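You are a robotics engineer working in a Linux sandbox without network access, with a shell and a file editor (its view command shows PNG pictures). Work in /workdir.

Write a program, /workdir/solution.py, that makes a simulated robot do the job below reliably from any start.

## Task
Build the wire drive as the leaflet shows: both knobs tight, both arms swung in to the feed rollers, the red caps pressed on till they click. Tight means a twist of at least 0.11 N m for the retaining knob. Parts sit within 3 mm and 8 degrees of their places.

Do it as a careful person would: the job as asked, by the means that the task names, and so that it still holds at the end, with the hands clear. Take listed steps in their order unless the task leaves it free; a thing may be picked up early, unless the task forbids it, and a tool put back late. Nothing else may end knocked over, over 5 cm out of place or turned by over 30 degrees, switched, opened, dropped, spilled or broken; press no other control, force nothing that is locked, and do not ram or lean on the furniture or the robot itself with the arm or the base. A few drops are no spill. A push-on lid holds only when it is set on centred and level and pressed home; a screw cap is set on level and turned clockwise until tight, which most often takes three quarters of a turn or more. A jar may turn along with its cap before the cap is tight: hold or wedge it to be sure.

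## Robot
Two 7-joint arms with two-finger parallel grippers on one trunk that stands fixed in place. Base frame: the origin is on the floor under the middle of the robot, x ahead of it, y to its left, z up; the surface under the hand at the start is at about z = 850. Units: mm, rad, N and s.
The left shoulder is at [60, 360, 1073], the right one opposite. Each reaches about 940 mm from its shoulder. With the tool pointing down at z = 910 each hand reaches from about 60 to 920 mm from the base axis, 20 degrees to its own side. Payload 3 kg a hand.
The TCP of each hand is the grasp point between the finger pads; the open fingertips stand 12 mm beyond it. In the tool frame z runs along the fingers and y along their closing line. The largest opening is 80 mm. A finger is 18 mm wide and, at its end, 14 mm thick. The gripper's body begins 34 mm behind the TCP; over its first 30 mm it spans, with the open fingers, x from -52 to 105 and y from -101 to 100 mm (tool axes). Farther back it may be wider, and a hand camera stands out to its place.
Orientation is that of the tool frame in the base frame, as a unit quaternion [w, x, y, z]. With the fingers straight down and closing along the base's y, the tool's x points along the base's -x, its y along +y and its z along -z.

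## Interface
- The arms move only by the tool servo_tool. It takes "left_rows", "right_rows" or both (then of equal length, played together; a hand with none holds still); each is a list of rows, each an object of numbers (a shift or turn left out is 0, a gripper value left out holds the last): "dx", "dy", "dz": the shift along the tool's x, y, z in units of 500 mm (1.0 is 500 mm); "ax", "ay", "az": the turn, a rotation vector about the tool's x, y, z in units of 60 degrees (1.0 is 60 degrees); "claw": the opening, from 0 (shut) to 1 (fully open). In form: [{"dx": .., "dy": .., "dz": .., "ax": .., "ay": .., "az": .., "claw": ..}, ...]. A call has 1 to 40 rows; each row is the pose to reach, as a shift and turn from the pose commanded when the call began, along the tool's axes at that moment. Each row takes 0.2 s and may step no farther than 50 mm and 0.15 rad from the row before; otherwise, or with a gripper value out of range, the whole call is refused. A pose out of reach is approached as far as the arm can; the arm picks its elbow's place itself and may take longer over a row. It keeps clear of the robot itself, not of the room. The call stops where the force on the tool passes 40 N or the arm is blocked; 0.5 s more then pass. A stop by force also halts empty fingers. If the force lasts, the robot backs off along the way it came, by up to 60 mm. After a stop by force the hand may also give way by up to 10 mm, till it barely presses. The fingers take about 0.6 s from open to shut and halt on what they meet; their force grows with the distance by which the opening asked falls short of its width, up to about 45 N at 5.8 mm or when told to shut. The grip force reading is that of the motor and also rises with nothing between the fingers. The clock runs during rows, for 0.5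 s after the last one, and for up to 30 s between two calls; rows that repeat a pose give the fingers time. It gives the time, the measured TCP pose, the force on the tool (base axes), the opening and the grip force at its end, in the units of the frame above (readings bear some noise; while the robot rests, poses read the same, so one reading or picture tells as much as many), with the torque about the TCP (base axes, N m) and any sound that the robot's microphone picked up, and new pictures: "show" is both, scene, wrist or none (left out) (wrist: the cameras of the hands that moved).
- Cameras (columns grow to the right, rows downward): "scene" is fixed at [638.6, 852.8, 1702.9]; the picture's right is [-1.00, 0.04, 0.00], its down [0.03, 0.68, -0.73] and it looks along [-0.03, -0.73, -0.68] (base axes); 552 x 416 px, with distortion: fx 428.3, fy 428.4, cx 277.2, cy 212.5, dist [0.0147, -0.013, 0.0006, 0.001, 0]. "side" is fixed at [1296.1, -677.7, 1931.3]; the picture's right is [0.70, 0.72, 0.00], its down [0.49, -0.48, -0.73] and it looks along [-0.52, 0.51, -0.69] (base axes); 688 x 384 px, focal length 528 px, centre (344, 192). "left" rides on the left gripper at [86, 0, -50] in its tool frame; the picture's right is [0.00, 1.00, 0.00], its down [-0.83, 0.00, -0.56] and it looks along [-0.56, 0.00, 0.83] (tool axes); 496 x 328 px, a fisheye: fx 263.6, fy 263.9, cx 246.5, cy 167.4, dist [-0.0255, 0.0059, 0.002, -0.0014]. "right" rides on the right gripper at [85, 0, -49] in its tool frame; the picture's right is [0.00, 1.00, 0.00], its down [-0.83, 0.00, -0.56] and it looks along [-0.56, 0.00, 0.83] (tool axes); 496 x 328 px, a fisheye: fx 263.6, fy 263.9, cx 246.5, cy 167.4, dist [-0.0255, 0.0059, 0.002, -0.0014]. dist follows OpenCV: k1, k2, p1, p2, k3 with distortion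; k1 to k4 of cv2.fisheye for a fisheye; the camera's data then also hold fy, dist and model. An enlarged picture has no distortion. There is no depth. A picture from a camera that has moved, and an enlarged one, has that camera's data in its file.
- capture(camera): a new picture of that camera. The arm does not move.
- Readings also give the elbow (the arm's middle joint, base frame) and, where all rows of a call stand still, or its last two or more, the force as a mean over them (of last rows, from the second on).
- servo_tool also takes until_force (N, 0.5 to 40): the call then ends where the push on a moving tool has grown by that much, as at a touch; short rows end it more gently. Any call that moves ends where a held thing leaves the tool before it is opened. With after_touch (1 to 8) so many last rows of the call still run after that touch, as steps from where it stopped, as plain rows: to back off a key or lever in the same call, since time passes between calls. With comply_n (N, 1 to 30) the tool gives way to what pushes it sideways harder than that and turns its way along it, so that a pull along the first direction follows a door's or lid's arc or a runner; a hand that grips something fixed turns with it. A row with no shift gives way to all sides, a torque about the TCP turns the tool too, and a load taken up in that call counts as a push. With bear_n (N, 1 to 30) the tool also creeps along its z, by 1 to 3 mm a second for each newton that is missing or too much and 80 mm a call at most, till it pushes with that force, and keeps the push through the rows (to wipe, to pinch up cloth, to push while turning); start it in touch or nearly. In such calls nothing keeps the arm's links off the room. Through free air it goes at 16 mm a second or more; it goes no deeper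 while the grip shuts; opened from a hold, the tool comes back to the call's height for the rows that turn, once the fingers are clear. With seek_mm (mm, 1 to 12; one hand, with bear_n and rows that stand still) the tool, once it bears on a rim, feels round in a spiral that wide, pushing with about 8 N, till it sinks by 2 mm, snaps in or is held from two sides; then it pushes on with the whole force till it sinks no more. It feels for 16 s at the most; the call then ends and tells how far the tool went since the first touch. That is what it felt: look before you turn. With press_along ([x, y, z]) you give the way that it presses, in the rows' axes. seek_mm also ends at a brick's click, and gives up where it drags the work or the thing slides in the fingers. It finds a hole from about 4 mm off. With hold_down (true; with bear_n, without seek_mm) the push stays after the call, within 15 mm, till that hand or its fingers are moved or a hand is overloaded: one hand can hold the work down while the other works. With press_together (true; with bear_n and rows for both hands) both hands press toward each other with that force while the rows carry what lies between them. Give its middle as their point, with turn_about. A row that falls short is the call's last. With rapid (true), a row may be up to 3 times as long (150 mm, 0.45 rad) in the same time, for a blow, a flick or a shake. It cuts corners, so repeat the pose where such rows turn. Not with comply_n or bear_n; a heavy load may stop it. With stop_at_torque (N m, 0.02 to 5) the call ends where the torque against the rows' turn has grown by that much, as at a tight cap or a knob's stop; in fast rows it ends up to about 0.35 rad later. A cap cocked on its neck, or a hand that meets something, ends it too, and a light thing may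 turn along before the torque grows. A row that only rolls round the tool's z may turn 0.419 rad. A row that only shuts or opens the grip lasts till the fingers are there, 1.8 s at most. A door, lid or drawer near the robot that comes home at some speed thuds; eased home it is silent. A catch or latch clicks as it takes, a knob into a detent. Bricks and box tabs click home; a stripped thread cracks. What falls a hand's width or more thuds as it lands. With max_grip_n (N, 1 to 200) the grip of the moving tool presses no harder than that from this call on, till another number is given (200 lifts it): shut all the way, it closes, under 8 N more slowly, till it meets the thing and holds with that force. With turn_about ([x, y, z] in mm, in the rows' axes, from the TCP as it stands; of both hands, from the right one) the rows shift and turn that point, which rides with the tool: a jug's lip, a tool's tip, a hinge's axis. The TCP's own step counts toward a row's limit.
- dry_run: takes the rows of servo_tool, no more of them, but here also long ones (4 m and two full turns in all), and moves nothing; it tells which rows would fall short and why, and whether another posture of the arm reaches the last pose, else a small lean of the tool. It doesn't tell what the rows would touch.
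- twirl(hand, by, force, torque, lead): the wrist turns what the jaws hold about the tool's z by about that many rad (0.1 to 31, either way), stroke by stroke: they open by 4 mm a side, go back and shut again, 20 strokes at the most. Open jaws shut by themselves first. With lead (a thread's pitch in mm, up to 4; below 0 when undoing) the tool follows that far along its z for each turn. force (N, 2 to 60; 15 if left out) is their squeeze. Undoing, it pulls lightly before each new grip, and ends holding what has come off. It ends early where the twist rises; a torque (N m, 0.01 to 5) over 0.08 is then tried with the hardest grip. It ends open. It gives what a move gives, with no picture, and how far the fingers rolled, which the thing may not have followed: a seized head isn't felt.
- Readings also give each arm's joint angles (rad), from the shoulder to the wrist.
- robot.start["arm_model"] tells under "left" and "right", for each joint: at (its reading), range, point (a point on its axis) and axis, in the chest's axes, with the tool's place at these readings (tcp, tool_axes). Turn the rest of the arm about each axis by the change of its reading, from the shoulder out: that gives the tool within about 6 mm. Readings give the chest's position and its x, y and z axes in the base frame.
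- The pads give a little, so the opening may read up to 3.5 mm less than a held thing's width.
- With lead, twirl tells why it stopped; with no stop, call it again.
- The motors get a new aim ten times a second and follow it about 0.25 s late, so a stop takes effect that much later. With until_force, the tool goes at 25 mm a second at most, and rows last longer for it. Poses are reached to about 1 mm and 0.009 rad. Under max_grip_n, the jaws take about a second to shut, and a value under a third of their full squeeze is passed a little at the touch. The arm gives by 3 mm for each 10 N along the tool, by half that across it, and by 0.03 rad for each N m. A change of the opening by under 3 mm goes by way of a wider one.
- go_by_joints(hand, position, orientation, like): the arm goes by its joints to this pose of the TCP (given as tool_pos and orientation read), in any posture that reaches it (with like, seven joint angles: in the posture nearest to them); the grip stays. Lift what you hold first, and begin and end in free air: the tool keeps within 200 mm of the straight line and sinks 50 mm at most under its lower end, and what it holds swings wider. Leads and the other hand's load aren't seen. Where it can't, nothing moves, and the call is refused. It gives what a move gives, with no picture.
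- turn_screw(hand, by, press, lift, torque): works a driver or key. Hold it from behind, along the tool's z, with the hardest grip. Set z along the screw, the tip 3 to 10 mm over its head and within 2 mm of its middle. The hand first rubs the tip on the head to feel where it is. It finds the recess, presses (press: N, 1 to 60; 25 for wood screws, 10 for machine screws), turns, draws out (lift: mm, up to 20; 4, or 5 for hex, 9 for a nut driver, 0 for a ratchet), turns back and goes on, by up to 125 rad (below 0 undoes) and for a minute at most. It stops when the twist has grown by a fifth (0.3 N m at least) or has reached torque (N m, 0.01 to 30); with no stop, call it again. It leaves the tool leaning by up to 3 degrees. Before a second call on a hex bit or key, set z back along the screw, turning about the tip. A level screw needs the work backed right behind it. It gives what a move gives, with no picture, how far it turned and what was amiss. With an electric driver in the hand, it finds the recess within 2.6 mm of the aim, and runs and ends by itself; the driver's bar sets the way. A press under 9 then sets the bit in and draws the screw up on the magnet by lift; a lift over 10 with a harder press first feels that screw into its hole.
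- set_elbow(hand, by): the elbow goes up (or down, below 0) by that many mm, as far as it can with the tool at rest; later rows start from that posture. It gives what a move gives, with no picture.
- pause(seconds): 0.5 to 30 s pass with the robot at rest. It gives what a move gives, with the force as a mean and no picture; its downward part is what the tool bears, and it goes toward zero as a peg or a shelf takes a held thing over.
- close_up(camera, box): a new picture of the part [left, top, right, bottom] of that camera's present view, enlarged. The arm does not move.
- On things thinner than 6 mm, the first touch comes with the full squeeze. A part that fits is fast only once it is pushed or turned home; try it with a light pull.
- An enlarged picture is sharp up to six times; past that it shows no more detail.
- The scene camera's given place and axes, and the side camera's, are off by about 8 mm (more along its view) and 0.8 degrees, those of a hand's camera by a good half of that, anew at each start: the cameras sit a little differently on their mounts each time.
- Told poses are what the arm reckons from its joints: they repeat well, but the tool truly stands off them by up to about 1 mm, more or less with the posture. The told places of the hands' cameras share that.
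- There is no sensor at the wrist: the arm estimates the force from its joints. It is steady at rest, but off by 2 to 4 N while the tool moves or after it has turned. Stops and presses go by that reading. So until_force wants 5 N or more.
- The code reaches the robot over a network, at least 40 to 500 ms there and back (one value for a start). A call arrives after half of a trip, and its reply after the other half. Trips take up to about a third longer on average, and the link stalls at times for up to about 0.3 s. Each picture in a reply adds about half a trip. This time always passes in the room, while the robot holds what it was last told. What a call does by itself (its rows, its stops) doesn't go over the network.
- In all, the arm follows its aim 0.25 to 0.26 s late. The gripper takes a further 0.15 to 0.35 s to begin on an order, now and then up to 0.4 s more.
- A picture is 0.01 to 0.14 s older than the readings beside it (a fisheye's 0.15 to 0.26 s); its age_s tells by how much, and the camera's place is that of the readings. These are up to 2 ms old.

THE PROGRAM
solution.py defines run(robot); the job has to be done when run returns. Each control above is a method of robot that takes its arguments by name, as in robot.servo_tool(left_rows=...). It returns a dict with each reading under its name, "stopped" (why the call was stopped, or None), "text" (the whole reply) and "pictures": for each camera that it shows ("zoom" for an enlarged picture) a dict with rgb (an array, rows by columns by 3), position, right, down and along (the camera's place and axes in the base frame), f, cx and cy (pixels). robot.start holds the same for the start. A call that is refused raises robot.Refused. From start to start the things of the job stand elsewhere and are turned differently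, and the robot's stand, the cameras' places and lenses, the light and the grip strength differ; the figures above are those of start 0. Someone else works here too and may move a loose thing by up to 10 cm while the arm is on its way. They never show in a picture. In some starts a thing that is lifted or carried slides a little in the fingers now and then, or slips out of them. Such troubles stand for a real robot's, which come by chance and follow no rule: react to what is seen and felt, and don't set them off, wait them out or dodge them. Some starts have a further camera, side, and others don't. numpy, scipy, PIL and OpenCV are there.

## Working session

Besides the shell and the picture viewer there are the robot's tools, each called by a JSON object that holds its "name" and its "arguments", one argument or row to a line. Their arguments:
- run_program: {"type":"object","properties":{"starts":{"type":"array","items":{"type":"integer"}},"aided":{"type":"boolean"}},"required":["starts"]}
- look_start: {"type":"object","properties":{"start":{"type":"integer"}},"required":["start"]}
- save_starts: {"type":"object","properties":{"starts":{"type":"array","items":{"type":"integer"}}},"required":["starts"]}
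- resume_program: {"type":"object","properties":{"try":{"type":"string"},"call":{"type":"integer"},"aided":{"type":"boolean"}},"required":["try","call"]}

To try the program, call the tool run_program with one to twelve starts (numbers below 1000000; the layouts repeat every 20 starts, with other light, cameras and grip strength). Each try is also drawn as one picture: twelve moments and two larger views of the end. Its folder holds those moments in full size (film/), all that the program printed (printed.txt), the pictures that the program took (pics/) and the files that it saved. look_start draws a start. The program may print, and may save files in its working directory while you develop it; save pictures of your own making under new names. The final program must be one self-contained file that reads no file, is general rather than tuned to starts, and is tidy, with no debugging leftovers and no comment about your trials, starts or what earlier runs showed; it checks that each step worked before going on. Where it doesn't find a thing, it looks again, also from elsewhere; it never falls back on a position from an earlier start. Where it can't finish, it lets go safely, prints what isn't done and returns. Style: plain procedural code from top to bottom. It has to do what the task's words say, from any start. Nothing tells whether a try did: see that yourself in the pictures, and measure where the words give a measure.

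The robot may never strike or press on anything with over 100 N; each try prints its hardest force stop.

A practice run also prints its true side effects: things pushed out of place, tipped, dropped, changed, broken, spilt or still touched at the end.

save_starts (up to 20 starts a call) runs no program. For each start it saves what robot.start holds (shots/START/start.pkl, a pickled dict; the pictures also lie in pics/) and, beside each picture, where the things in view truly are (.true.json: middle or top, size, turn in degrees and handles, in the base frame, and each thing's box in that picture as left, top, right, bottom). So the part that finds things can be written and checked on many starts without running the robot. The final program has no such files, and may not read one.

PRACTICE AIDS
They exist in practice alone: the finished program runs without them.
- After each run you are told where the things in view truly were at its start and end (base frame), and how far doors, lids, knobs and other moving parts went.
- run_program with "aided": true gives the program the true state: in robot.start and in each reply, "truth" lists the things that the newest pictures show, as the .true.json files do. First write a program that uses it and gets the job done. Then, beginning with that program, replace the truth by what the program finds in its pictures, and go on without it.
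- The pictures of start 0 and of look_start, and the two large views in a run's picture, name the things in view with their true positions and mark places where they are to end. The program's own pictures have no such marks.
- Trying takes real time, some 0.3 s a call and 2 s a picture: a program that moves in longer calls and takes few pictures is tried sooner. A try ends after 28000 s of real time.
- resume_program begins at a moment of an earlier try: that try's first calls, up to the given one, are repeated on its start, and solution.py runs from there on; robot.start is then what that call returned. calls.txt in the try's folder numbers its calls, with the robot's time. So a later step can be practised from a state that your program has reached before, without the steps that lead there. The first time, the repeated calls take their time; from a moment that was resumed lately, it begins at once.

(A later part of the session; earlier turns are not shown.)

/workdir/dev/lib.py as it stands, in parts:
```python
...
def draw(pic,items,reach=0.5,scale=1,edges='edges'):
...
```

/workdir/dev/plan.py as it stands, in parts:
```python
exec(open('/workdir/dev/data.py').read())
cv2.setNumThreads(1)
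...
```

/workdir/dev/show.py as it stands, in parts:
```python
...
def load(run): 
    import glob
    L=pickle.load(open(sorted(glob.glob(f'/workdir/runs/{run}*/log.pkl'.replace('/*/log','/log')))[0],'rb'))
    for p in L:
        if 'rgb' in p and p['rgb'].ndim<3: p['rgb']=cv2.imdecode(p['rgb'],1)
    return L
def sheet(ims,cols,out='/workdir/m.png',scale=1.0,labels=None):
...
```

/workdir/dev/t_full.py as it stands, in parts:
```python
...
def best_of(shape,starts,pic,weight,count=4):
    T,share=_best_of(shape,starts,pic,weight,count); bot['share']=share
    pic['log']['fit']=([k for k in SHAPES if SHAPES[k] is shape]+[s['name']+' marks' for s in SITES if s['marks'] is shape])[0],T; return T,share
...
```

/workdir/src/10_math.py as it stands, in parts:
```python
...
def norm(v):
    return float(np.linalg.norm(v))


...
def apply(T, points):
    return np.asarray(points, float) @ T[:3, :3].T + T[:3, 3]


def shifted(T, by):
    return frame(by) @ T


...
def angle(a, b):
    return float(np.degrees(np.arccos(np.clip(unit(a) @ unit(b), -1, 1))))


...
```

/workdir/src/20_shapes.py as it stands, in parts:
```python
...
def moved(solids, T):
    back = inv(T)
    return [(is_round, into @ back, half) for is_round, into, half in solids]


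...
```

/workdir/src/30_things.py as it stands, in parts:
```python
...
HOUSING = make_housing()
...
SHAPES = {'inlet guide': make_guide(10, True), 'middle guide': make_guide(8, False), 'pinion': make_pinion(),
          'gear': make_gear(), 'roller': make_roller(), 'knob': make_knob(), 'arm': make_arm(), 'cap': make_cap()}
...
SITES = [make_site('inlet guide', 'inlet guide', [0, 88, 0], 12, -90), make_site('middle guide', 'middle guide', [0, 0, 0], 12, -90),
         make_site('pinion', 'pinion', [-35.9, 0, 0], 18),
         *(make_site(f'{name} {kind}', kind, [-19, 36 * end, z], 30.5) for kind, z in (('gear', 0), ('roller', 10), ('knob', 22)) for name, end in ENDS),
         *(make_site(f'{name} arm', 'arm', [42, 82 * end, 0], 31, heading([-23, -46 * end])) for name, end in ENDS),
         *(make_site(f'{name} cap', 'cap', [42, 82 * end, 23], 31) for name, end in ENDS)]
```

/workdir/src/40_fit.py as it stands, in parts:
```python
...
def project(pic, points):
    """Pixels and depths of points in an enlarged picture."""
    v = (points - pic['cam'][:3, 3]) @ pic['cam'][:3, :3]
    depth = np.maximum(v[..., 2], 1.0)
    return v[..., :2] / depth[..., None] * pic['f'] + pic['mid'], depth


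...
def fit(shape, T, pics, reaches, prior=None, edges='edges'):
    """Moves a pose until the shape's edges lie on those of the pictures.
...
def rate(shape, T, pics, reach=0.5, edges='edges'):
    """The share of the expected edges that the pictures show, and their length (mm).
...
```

```bash
cd /workdir; cut -c1-200 runs/018_start1/trace.txt | sed -n 7,75p
```

```text
[ 114   155s] == inlet guide
[ 118   192s]    inspect: [536.1 297.6 866.3] tilt 0 yaw 103 share 0.48 moved 3.3  #31..32
[ 118   192s]    plan_pick: left lean 0 yaw 103 width 26 open 40 inhand tilt 0 
[ 127   211s]    take_hold: gap 25.1 share 0.66 P [ 0.  0. 26.] axis [ 0.  0. -1.]  #33
[ 129   213s]    measure_held: share 0.83 P [-0.34  0.12 26.24] axis [-0. -0. -1.]  #34
[ 134   223s]    measure_held: share 0.77 P [-0.55  0.02 26.41] axis [-0. -0. -1.]  #35
[ 136   225s]    measure_held: share 0.77 P [-0.54  0.01 26.4 ] axis [-0. -0. -1.]  #36
[ 138   225s]    measure_site: share 0.53 seat [562.07   4.48] [561.89   5.81] [561.86   4.47]  #37..38
[ 142   232s]       play 7 -> [561.7   4.5 926.8] aim z 921.7 F [ 0.9 -0.7  0.4] part [561.82   4.07 900.4 ] | force as was asked; the commanded pose now lies on the row's
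[ 145   236s]    on_pin: share 0.64 at [561.97   4.17] height 0.12 yaw -90.2  #39
[ 145   236s] == middle guide
[ 154   252s]    inspect: [ 581.3 -258.4  850.3] tilt 0 yaw 102 share 0.81 moved 2.2  #40..41
[ 154   252s]    plan_pick: right lean 6 yaw -78 width 26 open 40 inhand tilt 6 
[ 162   265s]    take_hold: gap 25.7 share 0.61 P [-2.   0.  26.9] axis [ 0.1   0.   -0.99]  #42
[ 164   267s]    measure_held: share 0.69 P [-3.14  0.   27.73] axis [ 0.1  -0.   -0.99]  #43
[ 164   267s]    plan_drop: at [ 10. 280.  -6.] lean 6 part tilt 0 
[ 168   274s]    measure_held: share 0.82 P [-3.5   0.03 28.01] axis [ 0.1  -0.   -0.99]  #44
[ 169   278s]       play 6 -> [572.3 196.8 894.4] aim z 894.5 F [-0.7 -1.2 -0.5] part [572.81 196.8  866.18] | None
[ 171   282s]    put_down:   #44
[ 177   294s]    inspect: [571.4 196.8 866.3] tilt 0 yaw 3 share 0.53 moved 1.4  #45..46
[ 177   294s]    plan_pick: left lean 0 yaw -87 width 16 open 30 inhand tilt 0 
[ 185   308s]    take_hold: gap 15.7 share 0.77 P [ 0.  0. 26.] axis [ 0.  0. -1.]  #47
[ 187   310s]    measure_held: share 0.85 P [-0.05 -0.04 25.88] axis [ 0. -0. -1.]  #48
[ 191   317s]    measure_held: share 0.81 P [-0.14 -0.05 26.02] axis [ 0. -0. -1.]  #49
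[ 193   319s]    measure_held: share 0.80 P [-0.23 -0.05 26.06] axis [ 0. -0. -1.]  #50
[ 195   319s]    measure_site: share 0.69 seat [561.75 -83.53] [562.1  -83.35] [562.36 -83.4 ]  #51..52
[ 199   328s]       play 7 -> [562.6 -82.9 926.3] aim z 921.4 F [0.8 1.  0.9] part [562.78 -82.84 900.24] | force as was asked; the commanded pose now lies on the row's
[ 202   332s]    on_pin: share 0.89 at [562.66 -82.82] height 0.15 yaw 89.9  #53
[ 202   332s] == pinion
[ 210   344s]    inspect: [473.3 312.8 861.1] tilt 36 yaw 11 share 0.48 moved 1.2  #54..55
[ 210   344s]    plan_pick: left lean 36 yaw 86 width 20 open 34 inhand tilt 0 
[ 220   364s]    take_hold: gap 18.6 share 0.54 P [-0.  -0.  25.7] axis [ 0.  0. -1.]  #56
[ 222   366s]    measure_held: share 0.64 P [-0.66 -0.08 26.32] axis [-0.  0. -1.]  #57
[ 226   375s]    measure_held: share 0.58 P [-0.91  0.02 26.47] axis [-0.  0. -1.]  #58
[ 228   377s]    measure_held: share 0.59 P [-0.9   0.01 26.47] axis [-0.  0. -1.]  #59
[ 230   377s]    measure_site: share 0.63 seat [526.46 -83.3 ] [527.89 -83.51] [526.18 -83.3 ]  #60..61
[ 234   387s]       play 7 -> [525.7 -83.1 926.4] aim z 921.8 F [ 0.2 -0.3  2. ] part [526.38 -83.56 899.93] | force as was asked; the commanded pose now lies on the row's
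[ 237   390s]    on_pin: share 0.61 at [526.32 -83.35] height -0.46 yaw -121.0  #62
[ 237   390s] == first gear
[ 246   407s]    inspect: [433.5  18.9 850.3] tilt 0 yaw 9 share 0.68 moved 1.5  #63..64
[ 246   407s]    plan_pick: right lean 0 yaw -1 width 41 open 55 inhand tilt 0 
[ 255   422s]    take_hold: gap 40.5 share 0.76 P [-0.   0.  13.8] axis [ 0.  0. -1.]  #65
[ 257   424s]    measure_held: share 0.63 P [ 0.27  0.02 13.94] axis [-0.  0. -1.]  #66
[ 261   431s]    measure_held: share 0.67 P [ 0.08  0.   14.09] axis [-0.  0. -1.]  #67
[ 263   433s]    measure_held: share 0.69 P [ 0.12  0.   14.07] axis [-0.01  0.   -1.  ]  #68
[ 265   433s]    measure_site: share 0.48 seat [543.38 -47.45] [543.28 -47.49] [543.45 -47.45]  #69..70
[ 269   442s]       play 7 -> [543.7 -47.2 914.2] aim z 909.4 F [0.6 0.1 1.6] part [543.68 -47.24 900.13] | force as was asked; the commanded pose now lies on the row's
[ 272   446s]    on_pin: share 0.60 at [543.55 -47.09] height -0.22 yaw 100.0  #71
[ 272   446s] == second gear
[ 281   461s]    inspect: [454.3 228.5 864.3] tilt 43 yaw 1 share 0.62 moved 0.6  #72..73
[ 281   461s]    plan_pick: right lean 43 yaw -152 width 41 open 55 inhand tilt 0 
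[ 292   487s]    take_hold: gap 40.5 share 0.78 P [-0.  -0.  13.8] axis [-0.  0. -1.]  #74
[ 294   489s]    measure_held: share 0.77 P [ 0.51  0.03 13.38] axis [-0.  0. -1.]  #75
[ 299   503s]    measure_held: share 0.69 P [ 0.55  0.02 13.51] axis [-0.  0. -1.]  #76
[ 301   505s]    measure_held: share 0.69 P [ 0.57  0.03 13.5 ] axis [-0.01  0.   -1.  ]  #77
[ 303   505s]    measure_site: share 0.47 seat [ 543.41 -119.45] [ 543.34 -119.62] [ 543.72 -119.8 ]  #78..79
[ 307   514s]       play 7 -> [ 544.  -119.9  913.9] aim z 908.9 F [0.3 0.2 1. ] part [ 543.92 -119.45  900.4 ] | force as was asked; the commanded pose now lies on the row's
[ 310   518s]    on_pin: share 0.62 at [ 543.86 -119.63] height 0.14 yaw 99.7  #80
[ 310   518s] == first roller
[ 318   531s]    inspect: [ 451.4 -159.   850.3] tilt 0 yaw -21 share 0.58 moved 2.3  #81..82
[ 318   531s]    plan_pick: right lean 0 yaw -1 width 37 open 51 inhand tilt 0 
[ 327   546s]    take_hold: gap 36.2 share 0.85 P [-0.  -0.  16.7] axis [ 0.  0. -1.]  #83
[ 329   548s]    measure_held: share 0.86 P [ 0.16  0.03 16.48] axis [-0. -0. -1.]  #84
[ 333   554s]    measure_held: share 0.69 P [ 0.05  0.05 16.53] axis [-0. -0. -1.]  #85
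[ 335   556s]    measure_held: share 0.71 P [ 0.05  0.06 16.53] axis [-0. -0. -1.]  #86
[ 337   556s]    measure_site: share 0.54 seat [543.8 -47.8] [543.19 -47.01] [543.48 -47.63]  #87..88
[ 341   564s]       play 7 -> [543.3 -47.8 927.2] aim z 921.9 F [ 2.1 -0.1  0.5] part [543.27 -47.6  910.67] | force as was asked; the commanded pose now lies on the row's
[ 344   567s]    on_pin: share 0.73 at [543.37 -47.34] height 0.51 yaw -88.1  #89
[ 344   567s] == second roller
```

```bash
cd /workdir; cut -c1-200 runs/018_start3/trace.txt | sed -n '1,5p;8,22p;140,166p;180,217p'
```

```text
[   3     4s]    find_housing: [618.8  14.5 894.5] tilt 0 yaw 1  #0
[  23    43s]       play 5 -> [564.6  92.5 912.7] aim z 904.6 F [ 0.2 -0.2 -0.3] part  | force as was asked; the commanded pose now lies on the row's
[  24    45s]    calibrate: left [612.67  17.31 900.66] yaw -0.19 cpu 6s #1..8
[  48   103s]       play 5 -> [564.5 -58.5 913.1] aim z 905.3 F [ 1.9 -0.5  0. ] part  | force as was asked; the commanded pose now lies on the row's
[  49   105s]    calibrate: right [611.98  16.67 901.07] yaw 0.18 cpu 6s #9..16
[ 121   196s]    inspect: [503.7 154.  851.1] tilt 0 yaw 56 share 0.66 moved 0.7  #31..32
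[ 121   196s]    plan_pick: left lean 0 yaw 56 width 26 open 40 inhand tilt 0 
[ 129   213s]       play 7 -> [503.2 153.3 883.4] aim z 882.1 F [-0.3  1.1 -1.5] part  | force as was asked; the commanded pose now lies on the row's
[ 130   215s]    take_hold: gap 25.1 share 0.68 P [ 0.  0. 31.] axis [ 0.  0. -1.]  #33
[ 132   217s]    measure_held: share 0.86 P [-1.01 -0.08 33.08] axis [-0. -0. -1.]  #34
[ 136   225s]    measure_held: share 0.75 P [-1.17  0.05 33.21] axis [-0. -0. -1.]  #35
[ 138   227s]    measure_held: share 0.77 P [-1.21 -0.01 33.24] axis [-0. -0. -1.]  #36
[ 140   227s]    measure_site: share 0.69 seat [611.71 104.67] [612.93 103.5 ] [612.97 105.54]  #37..38
[ 144   233s]       play 7 -> [613.3 107.4 945.5] aim z 929.4 F [-0.2 -0.5  2.3] part [613.3  106.38 912.26] | force as was asked; the commanded pose now lies on the row's
[ 145   234s]       play 12 -> [613.3 107.3 945.5] aim z 925.9 F [-0.2  0.7 -2.2] part [613.3  106.28 912.26] | force as was asked; the commanded pose now lies on the row's
[ 146   240s]       play 10 3 -> [612.9 105.2 933.6] aim z 945.5 F [-0.1  1.4 -0.7] part [612.8  104.18 900.36] | it sank and bears again, or is held from two sides; the comm
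[ 149   244s]    on_pin: share 0.71 at [612.92 104.73] height -0.61 yaw -90.2  #39
[ 149   244s] == middle guide
[ 157   255s]    inspect: [ 492.1 -142.   851.1] tilt 0 yaw 104 share 0.73 moved 1.0  #40..41
[ 157   255s]    plan_pick: left lean 0 yaw -166 width 16 open 30 inhand tilt 0 
[ 510  1156s]    put_down:   #134
[ 515  1164s]    inspect: [627.3 358.7 867. ] tilt 0 yaw 145 share 0.47 moved 0.4  #135..136
[ 515  1164s]    plan_pick: left lean 0 yaw -65 width 22 open 36 inhand tilt 0 
[ 523  1178s]    take_hold: gap 21.6 share 0.59 P [ 0.  0. 22.] axis [ 0.  0. -1.]  #137
[ 525  1180s]    measure_held: share 0.70 P [-0.17 -0.39 23.25] axis [ 0.  0. -1.]  #138
[ 528  1186s]    measure_held: share 0.66 P [-0.   -0.21 23.18] axis [ 0.  0. -1.]  #139
[ 530  1188s]    measure_held: share 0.65 P [-0.02 -0.22 23.19] axis [ 0.  0. -1.]  #140
[ 532  1188s]    measure_site: share 0.68 seat [653.72  99.36] [653.52  98.03] [653.67  98.19]  #141..142
[ 536  1196s]       play 7 -> [653.3  98.5 928.1] aim z 919.3 F [ 2.  -1.2 -1.5] part [653.48  98.31 904.91] | force as was asked; the commanded pose now lies on the row's
[ 537  1198s]       play 12 -> [653.6  98.7 923.5] aim z 915.8 F [-1.1  0.3  0.6] part [653.78  98.51 900.31] | force as was asked; the commanded pose now lies on the row's
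[ 541  1204s]    on_pin: share 0.55 at [653.7   98.49] height -0.27 yaw -117.6  #143
[ 541  1204s] == second arm
[ 547  1217s]    inspect: [ 709.3 -233.1  867. ] tilt 0 yaw -93 share 0.54 moved 0.7  #144..145
[ 547  1217s]    plan_pick: right lean 0 yaw -63 width 22 open 36 inhand tilt 0 
[ 555  1230s]    take_hold: gap 21.6 share 0.62 P [ 0.  0. 22.] axis [ 0.  0. -1.]  #146
[ 557  1232s]    measure_held: share 0.52 P [-0.75  0.1  22.38] axis [-0.  0. -1.]  #147
[ 561  1242s]    measure_held: share 0.58 P [-0.57  0.23 22.3 ] axis [-0.  0. -1.]  #148
[ 563  1244s]    measure_held: share 0.57 P [-0.54  0.23 22.28] axis [-0.  0. -1.]  #149
[ 565  1244s]    measure_site: share 0.68 seat [652.94 -65.81] [652.27 -66.75] [652.15 -65.88]  #150..151
[ 569  1254s]       play 7 -> [653.2 -65.8 954.2] aim z 918.4 F [-0.3 -0.5 -0.9] part [652.77 -65.66 931.92] | force as was asked; the commanded pose now lies on the row's
[ 570  1255s]       play 12 -> [653.2 -65.8 954.1] aim z 914.9 F [-0.3  0.4  0. ] part [652.71 -65.69 931.82] | force as was asked; the commanded pose now lies on the row's
[ 571  1260s]       play 10 3 -> [651.9 -66.  923.2] aim z 954.1 F [-0.9 -0.3  1.5] part [651.44 -65.81 900.92] | it sank and bears again, or is held from two sides; the comm
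[ 575  1266s]    on_pin: share 0.49 at [651.66 -66.39] height -0.11 yaw 116.9  #152
[ 575  1266s] == first cap
[ 584  1284s]    inspect: [467.5 189.2 867. ] tilt 180 yaw 10 share 0.75 moved 2.1  #153..154
[ 584  1284s]    plan_pick: left lean 48 yaw -127 width 20 open 34 inhand tilt 132 
[ 593  1300s]    take_hold: gap 18.9 share 0.93 P [2.9 0.  4.6] axis [-0.74  0.    0.67]  #155
[ 637  1387s]    inspect: [439.9 274.2 851. ] tilt 0 yaw 1 share 0.78 moved 2.1  #163..164
[ 637  1387s]    plan_pick: left lean 0 yaw -59 width 20 open 34 inhand tilt 0 
[ 646  1402s]    take_hold: gap 18.9 share 0.84 P [ 0. -0. 15.] axis [ 0.  0. -1.]  #165
[ 648  1404s]    measure_held: share 0.75 P [-1.78 -0.01 15.78] axis [ 0. -0. -1.]  #166
[ 652  1410s]    measure_held: share 0.70 P [-1.78 -0.03 15.78] axis [ 0. -0. -1.]  #167
[ 654  1412s]    measure_held: share 0.74 P [-1.89 -0.06 15.87] axis [ 0. -0. -1.]  #168
[ 656  1412s]    measure_site: share 0.53 seat [653.15  98.12] [652.74  99.15] [652.38  99.05]  #169..170
[ 659  1418s]       play 7 -> [651.1 100.4 946.9] aim z 935.0 F [-0.3  1.7  0.5] part [652.4   99.   931.03] | force as was asked; the commanded pose now lies on the row's
[ 660  1419s]       play 12 -> [651.2 100.3 946.9] aim z 931.5 F [-1.  -1.5  1.4] part [652.58  98.86 931.05] | force as was asked; the commanded pose now lies on the row's
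[ 661  1422s]       HEARD ['heard: snap']
[ 661  1422s]       play 10 3 -> [653.1  98.7 938.4] aim z 946.9 F [-0.1 -1.6  1.4] part [654.38  97.27 922.54] | it sank and bears again, or is held from two sides; the comm
[ 664  1426s]    on_pin: share 0.81 at [653.33  98.32] height -0.69 yaw 6.4  #171
[ 664  1426s] == second cap
[ 670  1438s]    inspect: [ 569. -257.  867.] tilt 0 yaw 47 share 0.67 moved 0.7  #172..173
[ 670  1438s]    plan_pick: right lean 0 yaw -33 width 20 open 34 inhand tilt 0 
[ 678  1452s]    take_hold: gap 18.6 share 0.81 P [ 0.  0. 15.] axis [-0. -0. -1.]  #174
[ 680  1454s]    measure_held: share 0.72 P [-1.71  0.06 15.18] axis [ 0.  0. -1.]  #175
[ 684  1460s]    measure_held: share 0.74 P [-1.54  0.04 15.1 ] axis [ 0.  0. -1.]  #176
[ 686  1462s]    measure_held: share 0.73 P [-1.54  0.04 15.1 ] axis [ 0.  0. -1.]  #177
[ 688  1462s]    measure_site: share 0.72 seat [651.   -64.95] [652.45 -66.07] [652.3  -66.11]  #178..179
[ 690  1466s]       play 7 -> [650.2 -65.5 946.8] aim z 934.3 F [-0.9 -0.2  2.1] part [651.59 -65.75 931.68] | force as was asked; the commanded pose now lies on the row's
[ 691  1468s]       play 12 -> [650.4 -65.2 946.8] aim z 930.8 F [-0.2  1.   0.8] part [651.88 -65.46 931.69] | force as was asked; the commanded pose now lies on the row's
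[ 692  1471s]       HEARD ['heard: snap']
[ 692  1471s]       play 10 3 -> [652.2 -66.2 938.5] aim z 946.8 F [0.8 0.8 1.9] part [653.69 -66.55 923.4 ] | it sank and bears again, or is held from two sides; the comm
[ 695  1475s]    on_pin: share 0.85 at [652.65 -66.11] height -0.32 yaw 57.1  #180
[ 695  1475s] == first arm
[ 699  1484s]    on_pin: share 0.54 None  #181
[ 701  1489s]    on_pin: share 0.55 None  #182
[ 704  1496s]    on_pin: share 0.46 None  #183
[ 704  1496s] == second arm
[ 708  1505s]    on_pin: share 0.49 None  #184
[ 711  1514s]    on_pin: share 0.46 None  #185
[ 713  1519s]    on_pin: share 0.50 None  #186
[ 713  1519s] == first cap
[ 717  1529s]    on_pin: share 0.87 at [653.47  98.46] height -0.69 yaw 8.0  #187
[ 717  1529s] == second cap
[ 721  1538s]    on_pin: share 0.85 at [651.96 -66.39] height 0.07 yaw 61.9  #188
[ 723  1543s] end; real 1667 cpu 129 rss MB 360
```

```bash
cd /workdir; cat dev/see.py dev/lib.py dev/show.py dev/data.py
```

```text
# usage: see.py RUN 'indices or tag' cols [scale]
exec(open('/workdir/dev/lib.py').read())
L=load(sys.argv[1]+'/'); a=sys.argv[2]
idx=[i for i,p in enumerate(L) if p['tag']==a] or list(eval(a))
ims=[]
for i in idx:
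    p=L[i]
    f=p.get('fit'); im=draw(p,[({**SHAPES,'housing':HOUSING,**{s['name']+' marks':s['marks'] for s in SITES}}[f[0]],f[1])]) if f and '-r' not in sys.argv else p['rgb']
    ims.append(cv2.resize(im,(496,496),interpolation=cv2.INTER_AREA) if im.shape[0]>496 and '-b' not in sys.argv else im)
sheet(ims,int(sys.argv[3]),scale=float(sys.argv[4]) if len(sys.argv)>4 and sys.argv[4][0]!='-' else 1,labels=[f"{i} {L[i]['tag']}" for i in idx])
import sys,glob,pickle,time
import numpy as np, cv2
from scipy.spatial.transform import Rotation
from scipy.optimize import least_squares
from scipy import ndimage
for _f in sorted(glob.glob('/workdir/src/[0-9]*.py')): exec(compile(open(_f).read(),_f,'exec'))
sys.path.insert(0,'/workdir/dev')
from show import load,sheet
def mkpic(p,delta=np.eye(4)):
    M=Rotation.from_matrix(np.array([p['right'],p['down'],p['along']]).T).as_matrix()
    told=frame(p['position'],M)
    return dict(rgb=p['rgb'],told=told,cam=told@delta,f=p['f'],mid=np.array([p['cx'],p['cy']])-0.5,cache={},screens=[],hand=p.get('hand'))
def draw(pic,items,reach=0.5,scale=1,edges='edges'):
    im=cv2.resize(pic['rgb'],None,fx=scale,fy=scale,interpolation=cv2.INTER_CUBIC) if scale!=1 else pic['rgb'].copy()
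    for shape,T in items:
        pts,across,miss,good,w=match(shape,T,pic,reach,edges)
        for u,g in zip(project(pic,pts)[0],good):
            u=(u+.5)*scale-.5
            cv2.circle(im,(int(round(u[0]*8)),int(round(u[1]*8))),8,(0,255,0) if g>.5 else (255,0,255),-1,cv2.LINE_AA,3)
    return im
import pickle,sys,numpy as np,cv2
def load(run): 
    import glob
    L=pickle.load(open(sorted(glob.glob(f'/workdir/runs/{run}*/log.pkl'.replace('/*/log','/log')))[0],'rb'))
    for p in L:
        if 'rgb' in p and p['rgb'].ndim<3: p['rgb']=cv2.imdecode(p['rgb'],1)
    return L
def sheet(ims,cols,out='/workdir/m.png',scale=1.0,labels=None):
    ims=[cv2.resize(i,None,fx=scale,fy=scale,interpolation=cv2.INTER_AREA if scale<1 else cv2.INTER_CUBIC) if scale!=1 else i for i in ims]
    h=max(i.shape[0] for i in ims); w=max(i.shape[1] for i in ims); rows=(len(ims)+cols-1)//cols
    W=np.zeros((h*rows,w*cols,3),np.uint8)
    for k,i in enumerate(ims):
        if i.ndim==2: i=np.dstack([i]*3)
        y,x=h*(k//cols),w*(k%cols); W[y:y+i.shape[0],x:x+i.shape[1]]=i
        cv2.putText(W,str(labels[k] if labels else k),(x+3,y+14),0,0.45,(255,255,0),1,cv2.LINE_AA)
    cv2.imwrite(out,W[:,:,::-1])
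if __name__=='__main__':
    L=load(sys.argv[1]); idx=eval(sys.argv[2]) if sys.argv[2]!='all' else range(len(L))
    sheet([L[i]['rgb'] for i in idx],int(sys.argv[3]),scale=float(sys.argv[4]) if len(sys.argv)>4 else 1,labels=[f"{i} {L[i]['tag']}" for i in idx])
exec(open('/workdir/dev/lib.py').read())
np.set_printoptions(precision=2,suppress=True,linewidth=200)
NAMES={'inlet wire guide':'inlet guide','middle wire guide':'middle guide','drive pinion':'pinion','gear wheel':'gear','feed roller':'roller','retaining knob':'knob','pressure arm':'arm','pivot cap':'cap'}
STARTS=[61,66,68,69,70,71,73]
def setup(run):
    L=load(run if '_' in str(run) else f'0??_start{run}/'); E=L[-1]; world.update(E['world']); world.update(boards=[],loose=[],fitted=[],bench=world['housing']); bot.update(mount=E['mount'])
    th={}
    for p in L[:-1]:
        if p['tag'] in('A','B'):
            for t in p['truth']:
                if 'size' in t and 'centre' in t and (t['name'] in NAMES or 'board' in t['name']): th[(t['name'],tuple(np.round(np.array(t['centre'])/4)))]=t
    return L[:-1],list(th.values())
```

```bash
cd /workdir; export OMP_NUM_THREADS=1 OPENBLAS_NUM_THREADS=1; python3 dev/see.py 018_start3 '[37,38,150,151,169,170,178,179]' 4
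```

```text
(no output)
```

View /workdir/m.png

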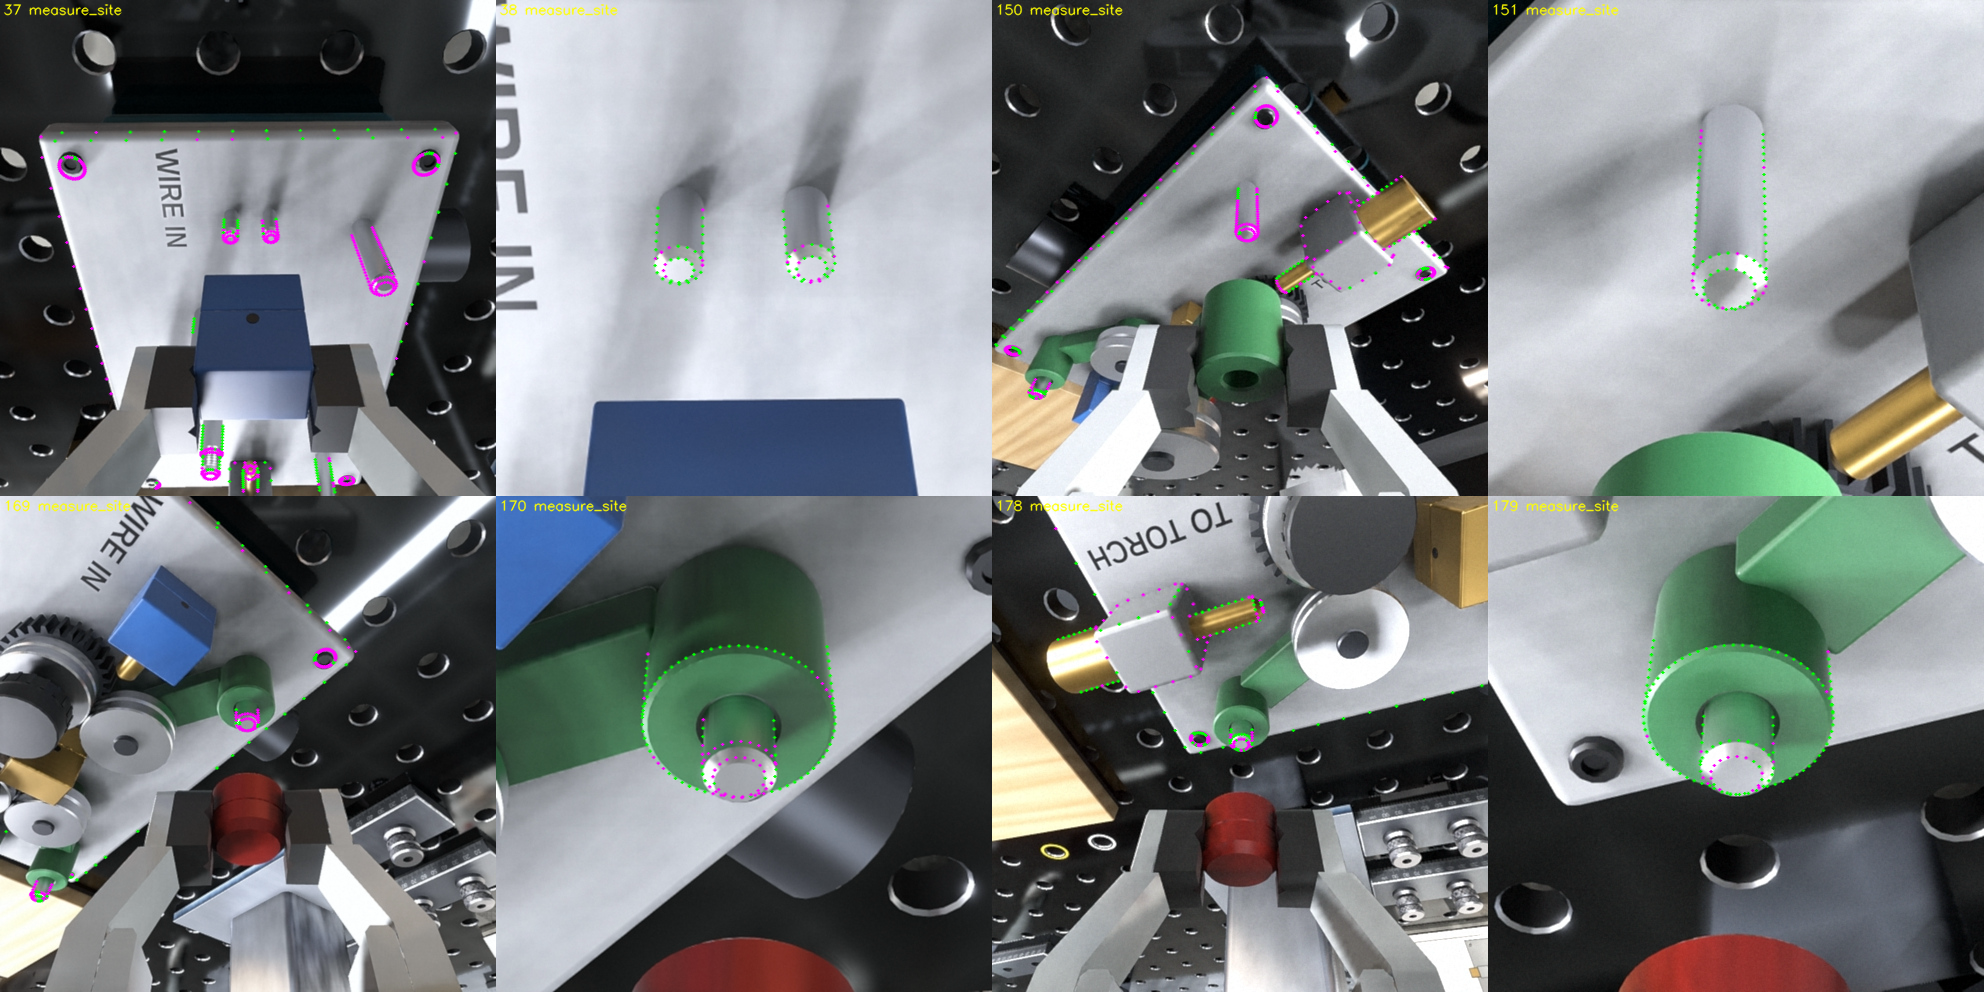

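```bash
cd /workdir; export OMP_NUM_THREADS=1 OPENBLAS_NUM_THREADS=1; cat > dev/zfit.py <<'E'
exec(open('/workdir/dev/data.py').read())
import re
for s in sys.argv[1:]:
    L=load(f'{s}/'); E=L[-1]; tr=open(glob.glob(f'/workdir/runs/{s}/trace.txt')[0]).read().splitlines()
    print('##',s,'H z',round(E['world']['housing'][2,3],2))
    site=None
    for n,l in enumerate(tr):
        m=re.search('== (.*)',l)
        if m: site=[x for x in SITES if x['name']==m.group(1)][0]
        m=re.search(r'measure_site:.*#(\d+)\.\.(\d+)',l)
        if not m: continue
        w,c=L[int(m.group(1))],L[int(m.group(2))]
        T=w['fit'][1]; Tc=c['fit'][1]
        fitted=[so for x in SITES[:[y['name'] for y in SITES].index(site['name'])] for so in moved(SHAPES[x['kind']]['solids'],T@x['seat'])]
        held=L[int(m.group(1))-1]['fit']; w['screens']=w['screens'][:6]+fitted+moved(SHAPES[held[0]]['solids'],held[1])
        out=[]
        for wt in np.diag([0.3,0.3,1,1e8,1e8,1e5]),np.diag([0.3,0.3,1,1e4,1e4,1e5]):
            F=fit(HOUSING,T,[w],[2.5,2,1.5,1,0.7,0.7,0.5,0.5],(T,wt)); top=site['seat'][:3,3]+[0,0,site['rise']]
            out.append(f"dz {apply(F,top)[2]-apply(T,top)[2]:5.2f} sh {rate(HOUSING,T,[w],0.6)[0]:.2f}>{rate(HOUSING,F,[w],0.6)[0]:.2f} tilt {angle(F[:3,2],[0,0,1]):.2f}")
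        seat=apply(Tc,site['seat'][:3,3]); end=None
        for k in tr[n+1:n+9]:
            q=re.search(r'play.*part \[ *(\S+) +(\S+) +(\S+?) *\]',k)
            if q: end=np.array([float(v) for v in q.groups()])
            if 'on_pin' in k: break
        e=w['tool'][:3,:3].T@(seat-end) if end is not None else np.zeros(3)
        print(f"{site['name']:14}{w['hand'][0]}",*out,'err(tool)',e.round(2))
E
python3 dev/zfit.py 018_start3 018_start6 018_start2
```

```text
## 018_start3 H z 901.04
inlet guide   l dz -0.81 sh 0.39>0.55 tilt 0.00 dz -0.69 sh 0.39>0.57 tilt 0.38 err(tool) [ 1.36  0.18 -0.7 ]
middle guide  l dz -0.11 sh 0.39>0.43 tilt 0.00 dz  0.16 sh 0.39>0.35 tilt 0.34 err(tool) [ 0.72  0.01 -0.71]
pinion        l dz  0.50 sh 0.33>0.33 tilt 0.00 dz  1.60 sh 0.33>0.41 tilt 1.40 err(tool) [ 0.86 -0.5  -0.98]
first gear    l dz -0.58 sh 0.51>0.57 tilt 0.01 dz -0.40 sh 0.51>0.58 tilt 0.23 err(tool) [ 0.47  0.37 -0.18]
second gear   l dz -0.54 sh 0.53>0.59 tilt 0.01 dz -0.46 sh 0.53>0.60 tilt 0.10 err(tool) [ 0.43  0.17 -0.16]
first roller  r dz  0.18 sh 0.58>0.58 tilt 0.01 dz -0.13 sh 0.58>0.60 tilt 0.39 err(tool) [ 0.43 -0.05  0.12]
second roller r dz -0.27 sh 0.57>0.54 tilt 0.01 dz  0.08 sh 0.57>0.63 tilt 0.36 err(tool) [-0.32 -0.37  0.26]
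first knob    r dz  0.35 sh 0.36>0.41 tilt 0.01 dz  0.31 sh 0.36>0.40 tilt 0.22 err(tool) [-0.19 -0.04  8.11]
second knob   r dz  1.28 sh 0.33>0.46 tilt 0.01 dz  0.99 sh 0.33>0.46 tilt 0.30 err(tool) [-0.35 -0.07  7.98]
first arm     l dz -1.84 sh 0.59>0.68 tilt 0.01 dz -1.65 sh 0.59>0.69 tilt 0.40 err(tool) [ 0.31 -0.15 -0.72]
second arm    r dz  1.32 sh 0.37>0.43 tilt 0.01 dz  1.62 sh 0.37>0.46 tilt 0.89 err(tool) [ 0.55 -0.46 -0.13]
first cap     l dz -0.37 sh 0.57>0.57 tilt 0.01 dz  0.57 sh 0.57>0.58 tilt 0.41 err(tool) [ 2.66 -0.3  -1.49]
second cap    r dz -0.82 sh 0.53>0.52 tilt 0.01 dz -0.36 sh 0.53>0.59 tilt 0.50 err(tool) [ 1.46 -0.01 -0.63]
## 018_start6 H z 900.54
inlet guide   l dz -0.48 sh 0.47>0.52 tilt 0.02 dz -0.70 sh 0.47>0.56 tilt 0.27 err(tool) [ 1.14  0.23 -0.74]
middle guide  r dz  0.44 sh 0.42>0.48 tilt 0.01 dz  0.47 sh 0.42>0.48 tilt 0.08 err(tool) [ 0.05 -0.25  0.26]
pinion        l dz  0.35 sh 0.41>0.37 tilt 0.01 dz  1.29 sh 0.41>0.44 tilt 0.67 err(tool) [ 0.73  0.23 -1.1 ]
first gear    l dz -0.58 sh 0.48>0.60 tilt 0.01 dz -0.49 sh 0.48>0.61 tilt 0.18 err(tool) [ 0.45  0.39 -0.03]
second gear   l dz -0.13 sh 0.66>0.66 tilt 0.01 dz -0.05 sh 0.66>0.66 tilt 0.10 err(tool) [-0.05 -0.08 -0.35]
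first roller  l dz -0.47 sh 0.53>0.59 tilt 0.01 dz -0.03 sh 0.53>0.60 tilt 0.37 err(tool) [ 0.5  -0.13 -0.43]
second roller r dz  0.04 sh 0.57>0.58 tilt 0.02 dz  0.13 sh 0.57>0.65 tilt 0.23 err(tool) [ 0.24 -0.17 -0.58]
first knob    r dz  0.32 sh 0.41>0.44 tilt 0.01 dz  0.38 sh 0.41>0.44 tilt 0.06 err(tool) [ 0.13 -0.32  8.58]
second knob   r dz  0.56 sh 0.43>0.48 tilt 0.01 dz  1.08 sh 0.43>0.48 tilt 0.35 err(tool) [-0.18 -0.07  8.47]
first arm     l dz -1.77 sh 0.68>0.75 tilt 0.01 dz -1.82 sh 0.68>0.81 tilt 0.41 err(tool) [ 0.01  0.29 -0.42]
second arm    r dz -0.09 sh 0.60>0.60 tilt 0.01 dz  0.03 sh 0.60>0.60 tilt 0.20 err(tool) [-0.05 -0.56  0.22]
first cap     l dz -0.06 sh 0.53>0.54 tilt 0.01 dz  0.89 sh 0.53>0.55 tilt 0.61 err(tool) [ 0.86  0.07 -1.25]
second cap    r dz -0.17 sh 0.64>0.63 tilt 0.02 dz -0.01 sh 0.64>0.66 tilt 0.34 err(tool) [ 0.25  0.21 -0.44]
## 018_start2 H z 900.52
inlet guide   l dz -0.29 sh 0.53>0.53 tilt 0.01 dz -0.42 sh 0.53>0.54 tilt 0.30 err(tool) [ 0.68  0.29 -0.02]
middle guide  r dz  0.18 sh 0.42>0.44 tilt 0.01 dz  0.14 sh 0.42>0.44 tilt 0.17 err(tool) [ 0.66  0.06 -0.09]
pinion        r dz  0.33 sh 0.26>0.30 tilt 0.01 dz -0.59 sh 0.26>0.29 tilt 0.61 err(tool) [ 0.84 -0.12 -0.59]
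first gear    l dz -0.48 sh 0.55>0.58 tilt 0.01 dz -0.26 sh 0.55>0.58 tilt 0.24 err(tool) [ 0.48 -0.26  0.04]
second gear   r dz -0.41 sh 0.50>0.48 tilt 0.01 dz -0.01 sh 0.50>0.61 tilt 0.40 err(tool) [-0.3   0.04  0.1 ]
first roller  r dz -0.17 sh 0.60>0.57 tilt 0.02 dz  0.23 sh 0.60>0.57 tilt 0.47 err(tool) [-0.04 -0.11  0.16]
second roller r dz -0.17 sh 0.57>0.55 tilt 0.02 dz  0.06 sh 0.57>0.63 tilt 0.30 err(tool) [ 0.13 -0.23  0.04]
first knob    r dz  0.17 sh 0.41>0.42 tilt 0.02 dz  0.18 sh 0.41>0.42 tilt 0.13 err(tool) [ 0.06 -0.06  8.28]
second knob   r dz -0.20 sh 0.45>0.46 tilt 0.02 dz -0.67 sh 0.45>0.46 tilt 0.28 err(tool) [-0.53  0.03  8.01]
first arm     l dz -0.08 sh 0.55>0.56 tilt 0.01 dz  0.33 sh 0.55>0.58 tilt 0.31 err(tool) [ 0.12 -0.23  0.37]
second arm    r dz -0.51 sh 0.52>0.54 tilt 0.02 dz -0.64 sh 0.52>0.56 tilt 0.18 err(tool) [ 0.68 -0.42  0.03]
first cap     l dz -0.53 sh 0.51>0.51 tilt 0.02 dz  1.20 sh 0.51>0.53 tilt 0.80 err(tool) [ 1.63  0.22 -0.64]
second cap    r dz -0.85 sh 0.56>0.57 tilt 0.02 dz -0.63 sh 0.56>0.62 tilt 0.40 err(tool) [ 1.36  0.15 -0.91]
```

```bash
cd /workdir; export OMP_NUM_THREADS=1 OPENBLAS_NUM_THREADS=1; cat > dev/zfit2.py <<'E'
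exec(open('/workdir/dev/data.py').read())
ims=[]
for s in sys.argv[1:]:
    L=load(f'{s}/')
    for c in L[:-1]:
        if c.get('fit') and c['fit'][0].endswith(('cap marks','knob marks')):
            site=[x for x in SITES if x['name']+' marks'==c['fit'][0]][0]; T=c['fit'][1]; M=site['marks']; r=np.linalg.norm(M['edges'][:,:2]-site['pin'],axis=1)
            out=[]
            for sel in (r<6)&(M['edges'][:,2]>25), r>6:
                sh=dict(M,edges=M['edges'][sel],rough=M['edges'][sel])
                F,share=best_of(sh,[shifted(T,[x,y,0]) for x in(-.7,0,.7) for y in (-.7,0,.7)],c,np.diag([.03,.03,1e4,1e8,1e8,1e8]),5)
                out.append(f"{(c['tool'][:3,:3].T@(F[:3,3]-T[:3,3]))[:2].round(2)} {share:.2f}")
            print(s,site['name'],*out)
            if len(ims)<4 and (s==sys.argv[1]): 
                u=project(c,apply(T,np.r_[site['pin'],26]))[0].astype(int); im=draw(c,[(M,T)],scale=3); ims.append(im[max(3*u[1]-450,0):3*u[1]+350,max(3*u[0]-400,0):3*u[0]+400])
sheet(ims,2)
E
python3 dev/zfit2.py 018_start3 018_start6 018_start2 018_start1 018_start12
```

```text
018_start3 first knob [-0.13  0.18] 0.26 [ 0.   -0.01] 0.78
018_start3 second knob [ 0.09 -0.  ] 0.32 [-0.  0.] 0.78
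018_start3 first cap [-0.77  0.04] 0.76 [ 0.04 -0.  ] 0.74
018_start3 second cap [-0.27  0.04] 0.72 [ 0.1  -0.02] 0.85
018_start6 first knob [-0.04  0.26] 0.27 [ 0.   -0.01] 0.81
018_start6 second knob [ 0.24 -0.  ] 0.28 [0. 0.] 0.71
018_start6 first cap [-0.44 -0.  ] 0.77 [0.07 0.01] 0.82
018_start6 second cap [-0.01  0.03] 0.78 [ 0.78 -0.16] 0.76
018_start2 first knob [0.26 0.18] 0.32 [-0.   -0.02] 0.74
018_start2 second knob [ 0.24 -0.07] 0.34 [0.   0.01] 0.79
018_start2 first cap [-0.73 -0.1 ] 0.66 [0.03 0.02] 0.69
018_start2 second cap [-0.51  0.11] 0.74 [ 0.06 -0.03] 0.85
018_start1 first knob [-0.41  0.09] 0.30 [ 0. -0.] 0.76
018_start1 second knob [-0.23 -0.1 ] 0.25 [0.   0.01] 0.70
018_start1 first cap [-0.46 -0.24] 0.74 [0.07 0.04] 0.78
018_start1 second cap [-0.23  0.11] 0.68 [ 0.11 -0.04] 0.83
018_start12 first knob [-0.37 -0.01] 0.32 [0.01 0.  ] 0.78
018_start12 second knob [0.11 0.2 ] 0.27 [-0.01 -0.03] 0.70
018_start12 first cap [-0.85 -0.2 ] 0.67 [0.01 0.03] 0.70
018_start12 second cap [-0.49  0.34] 0.72 [ 0.04 -0.02] 0.89
```

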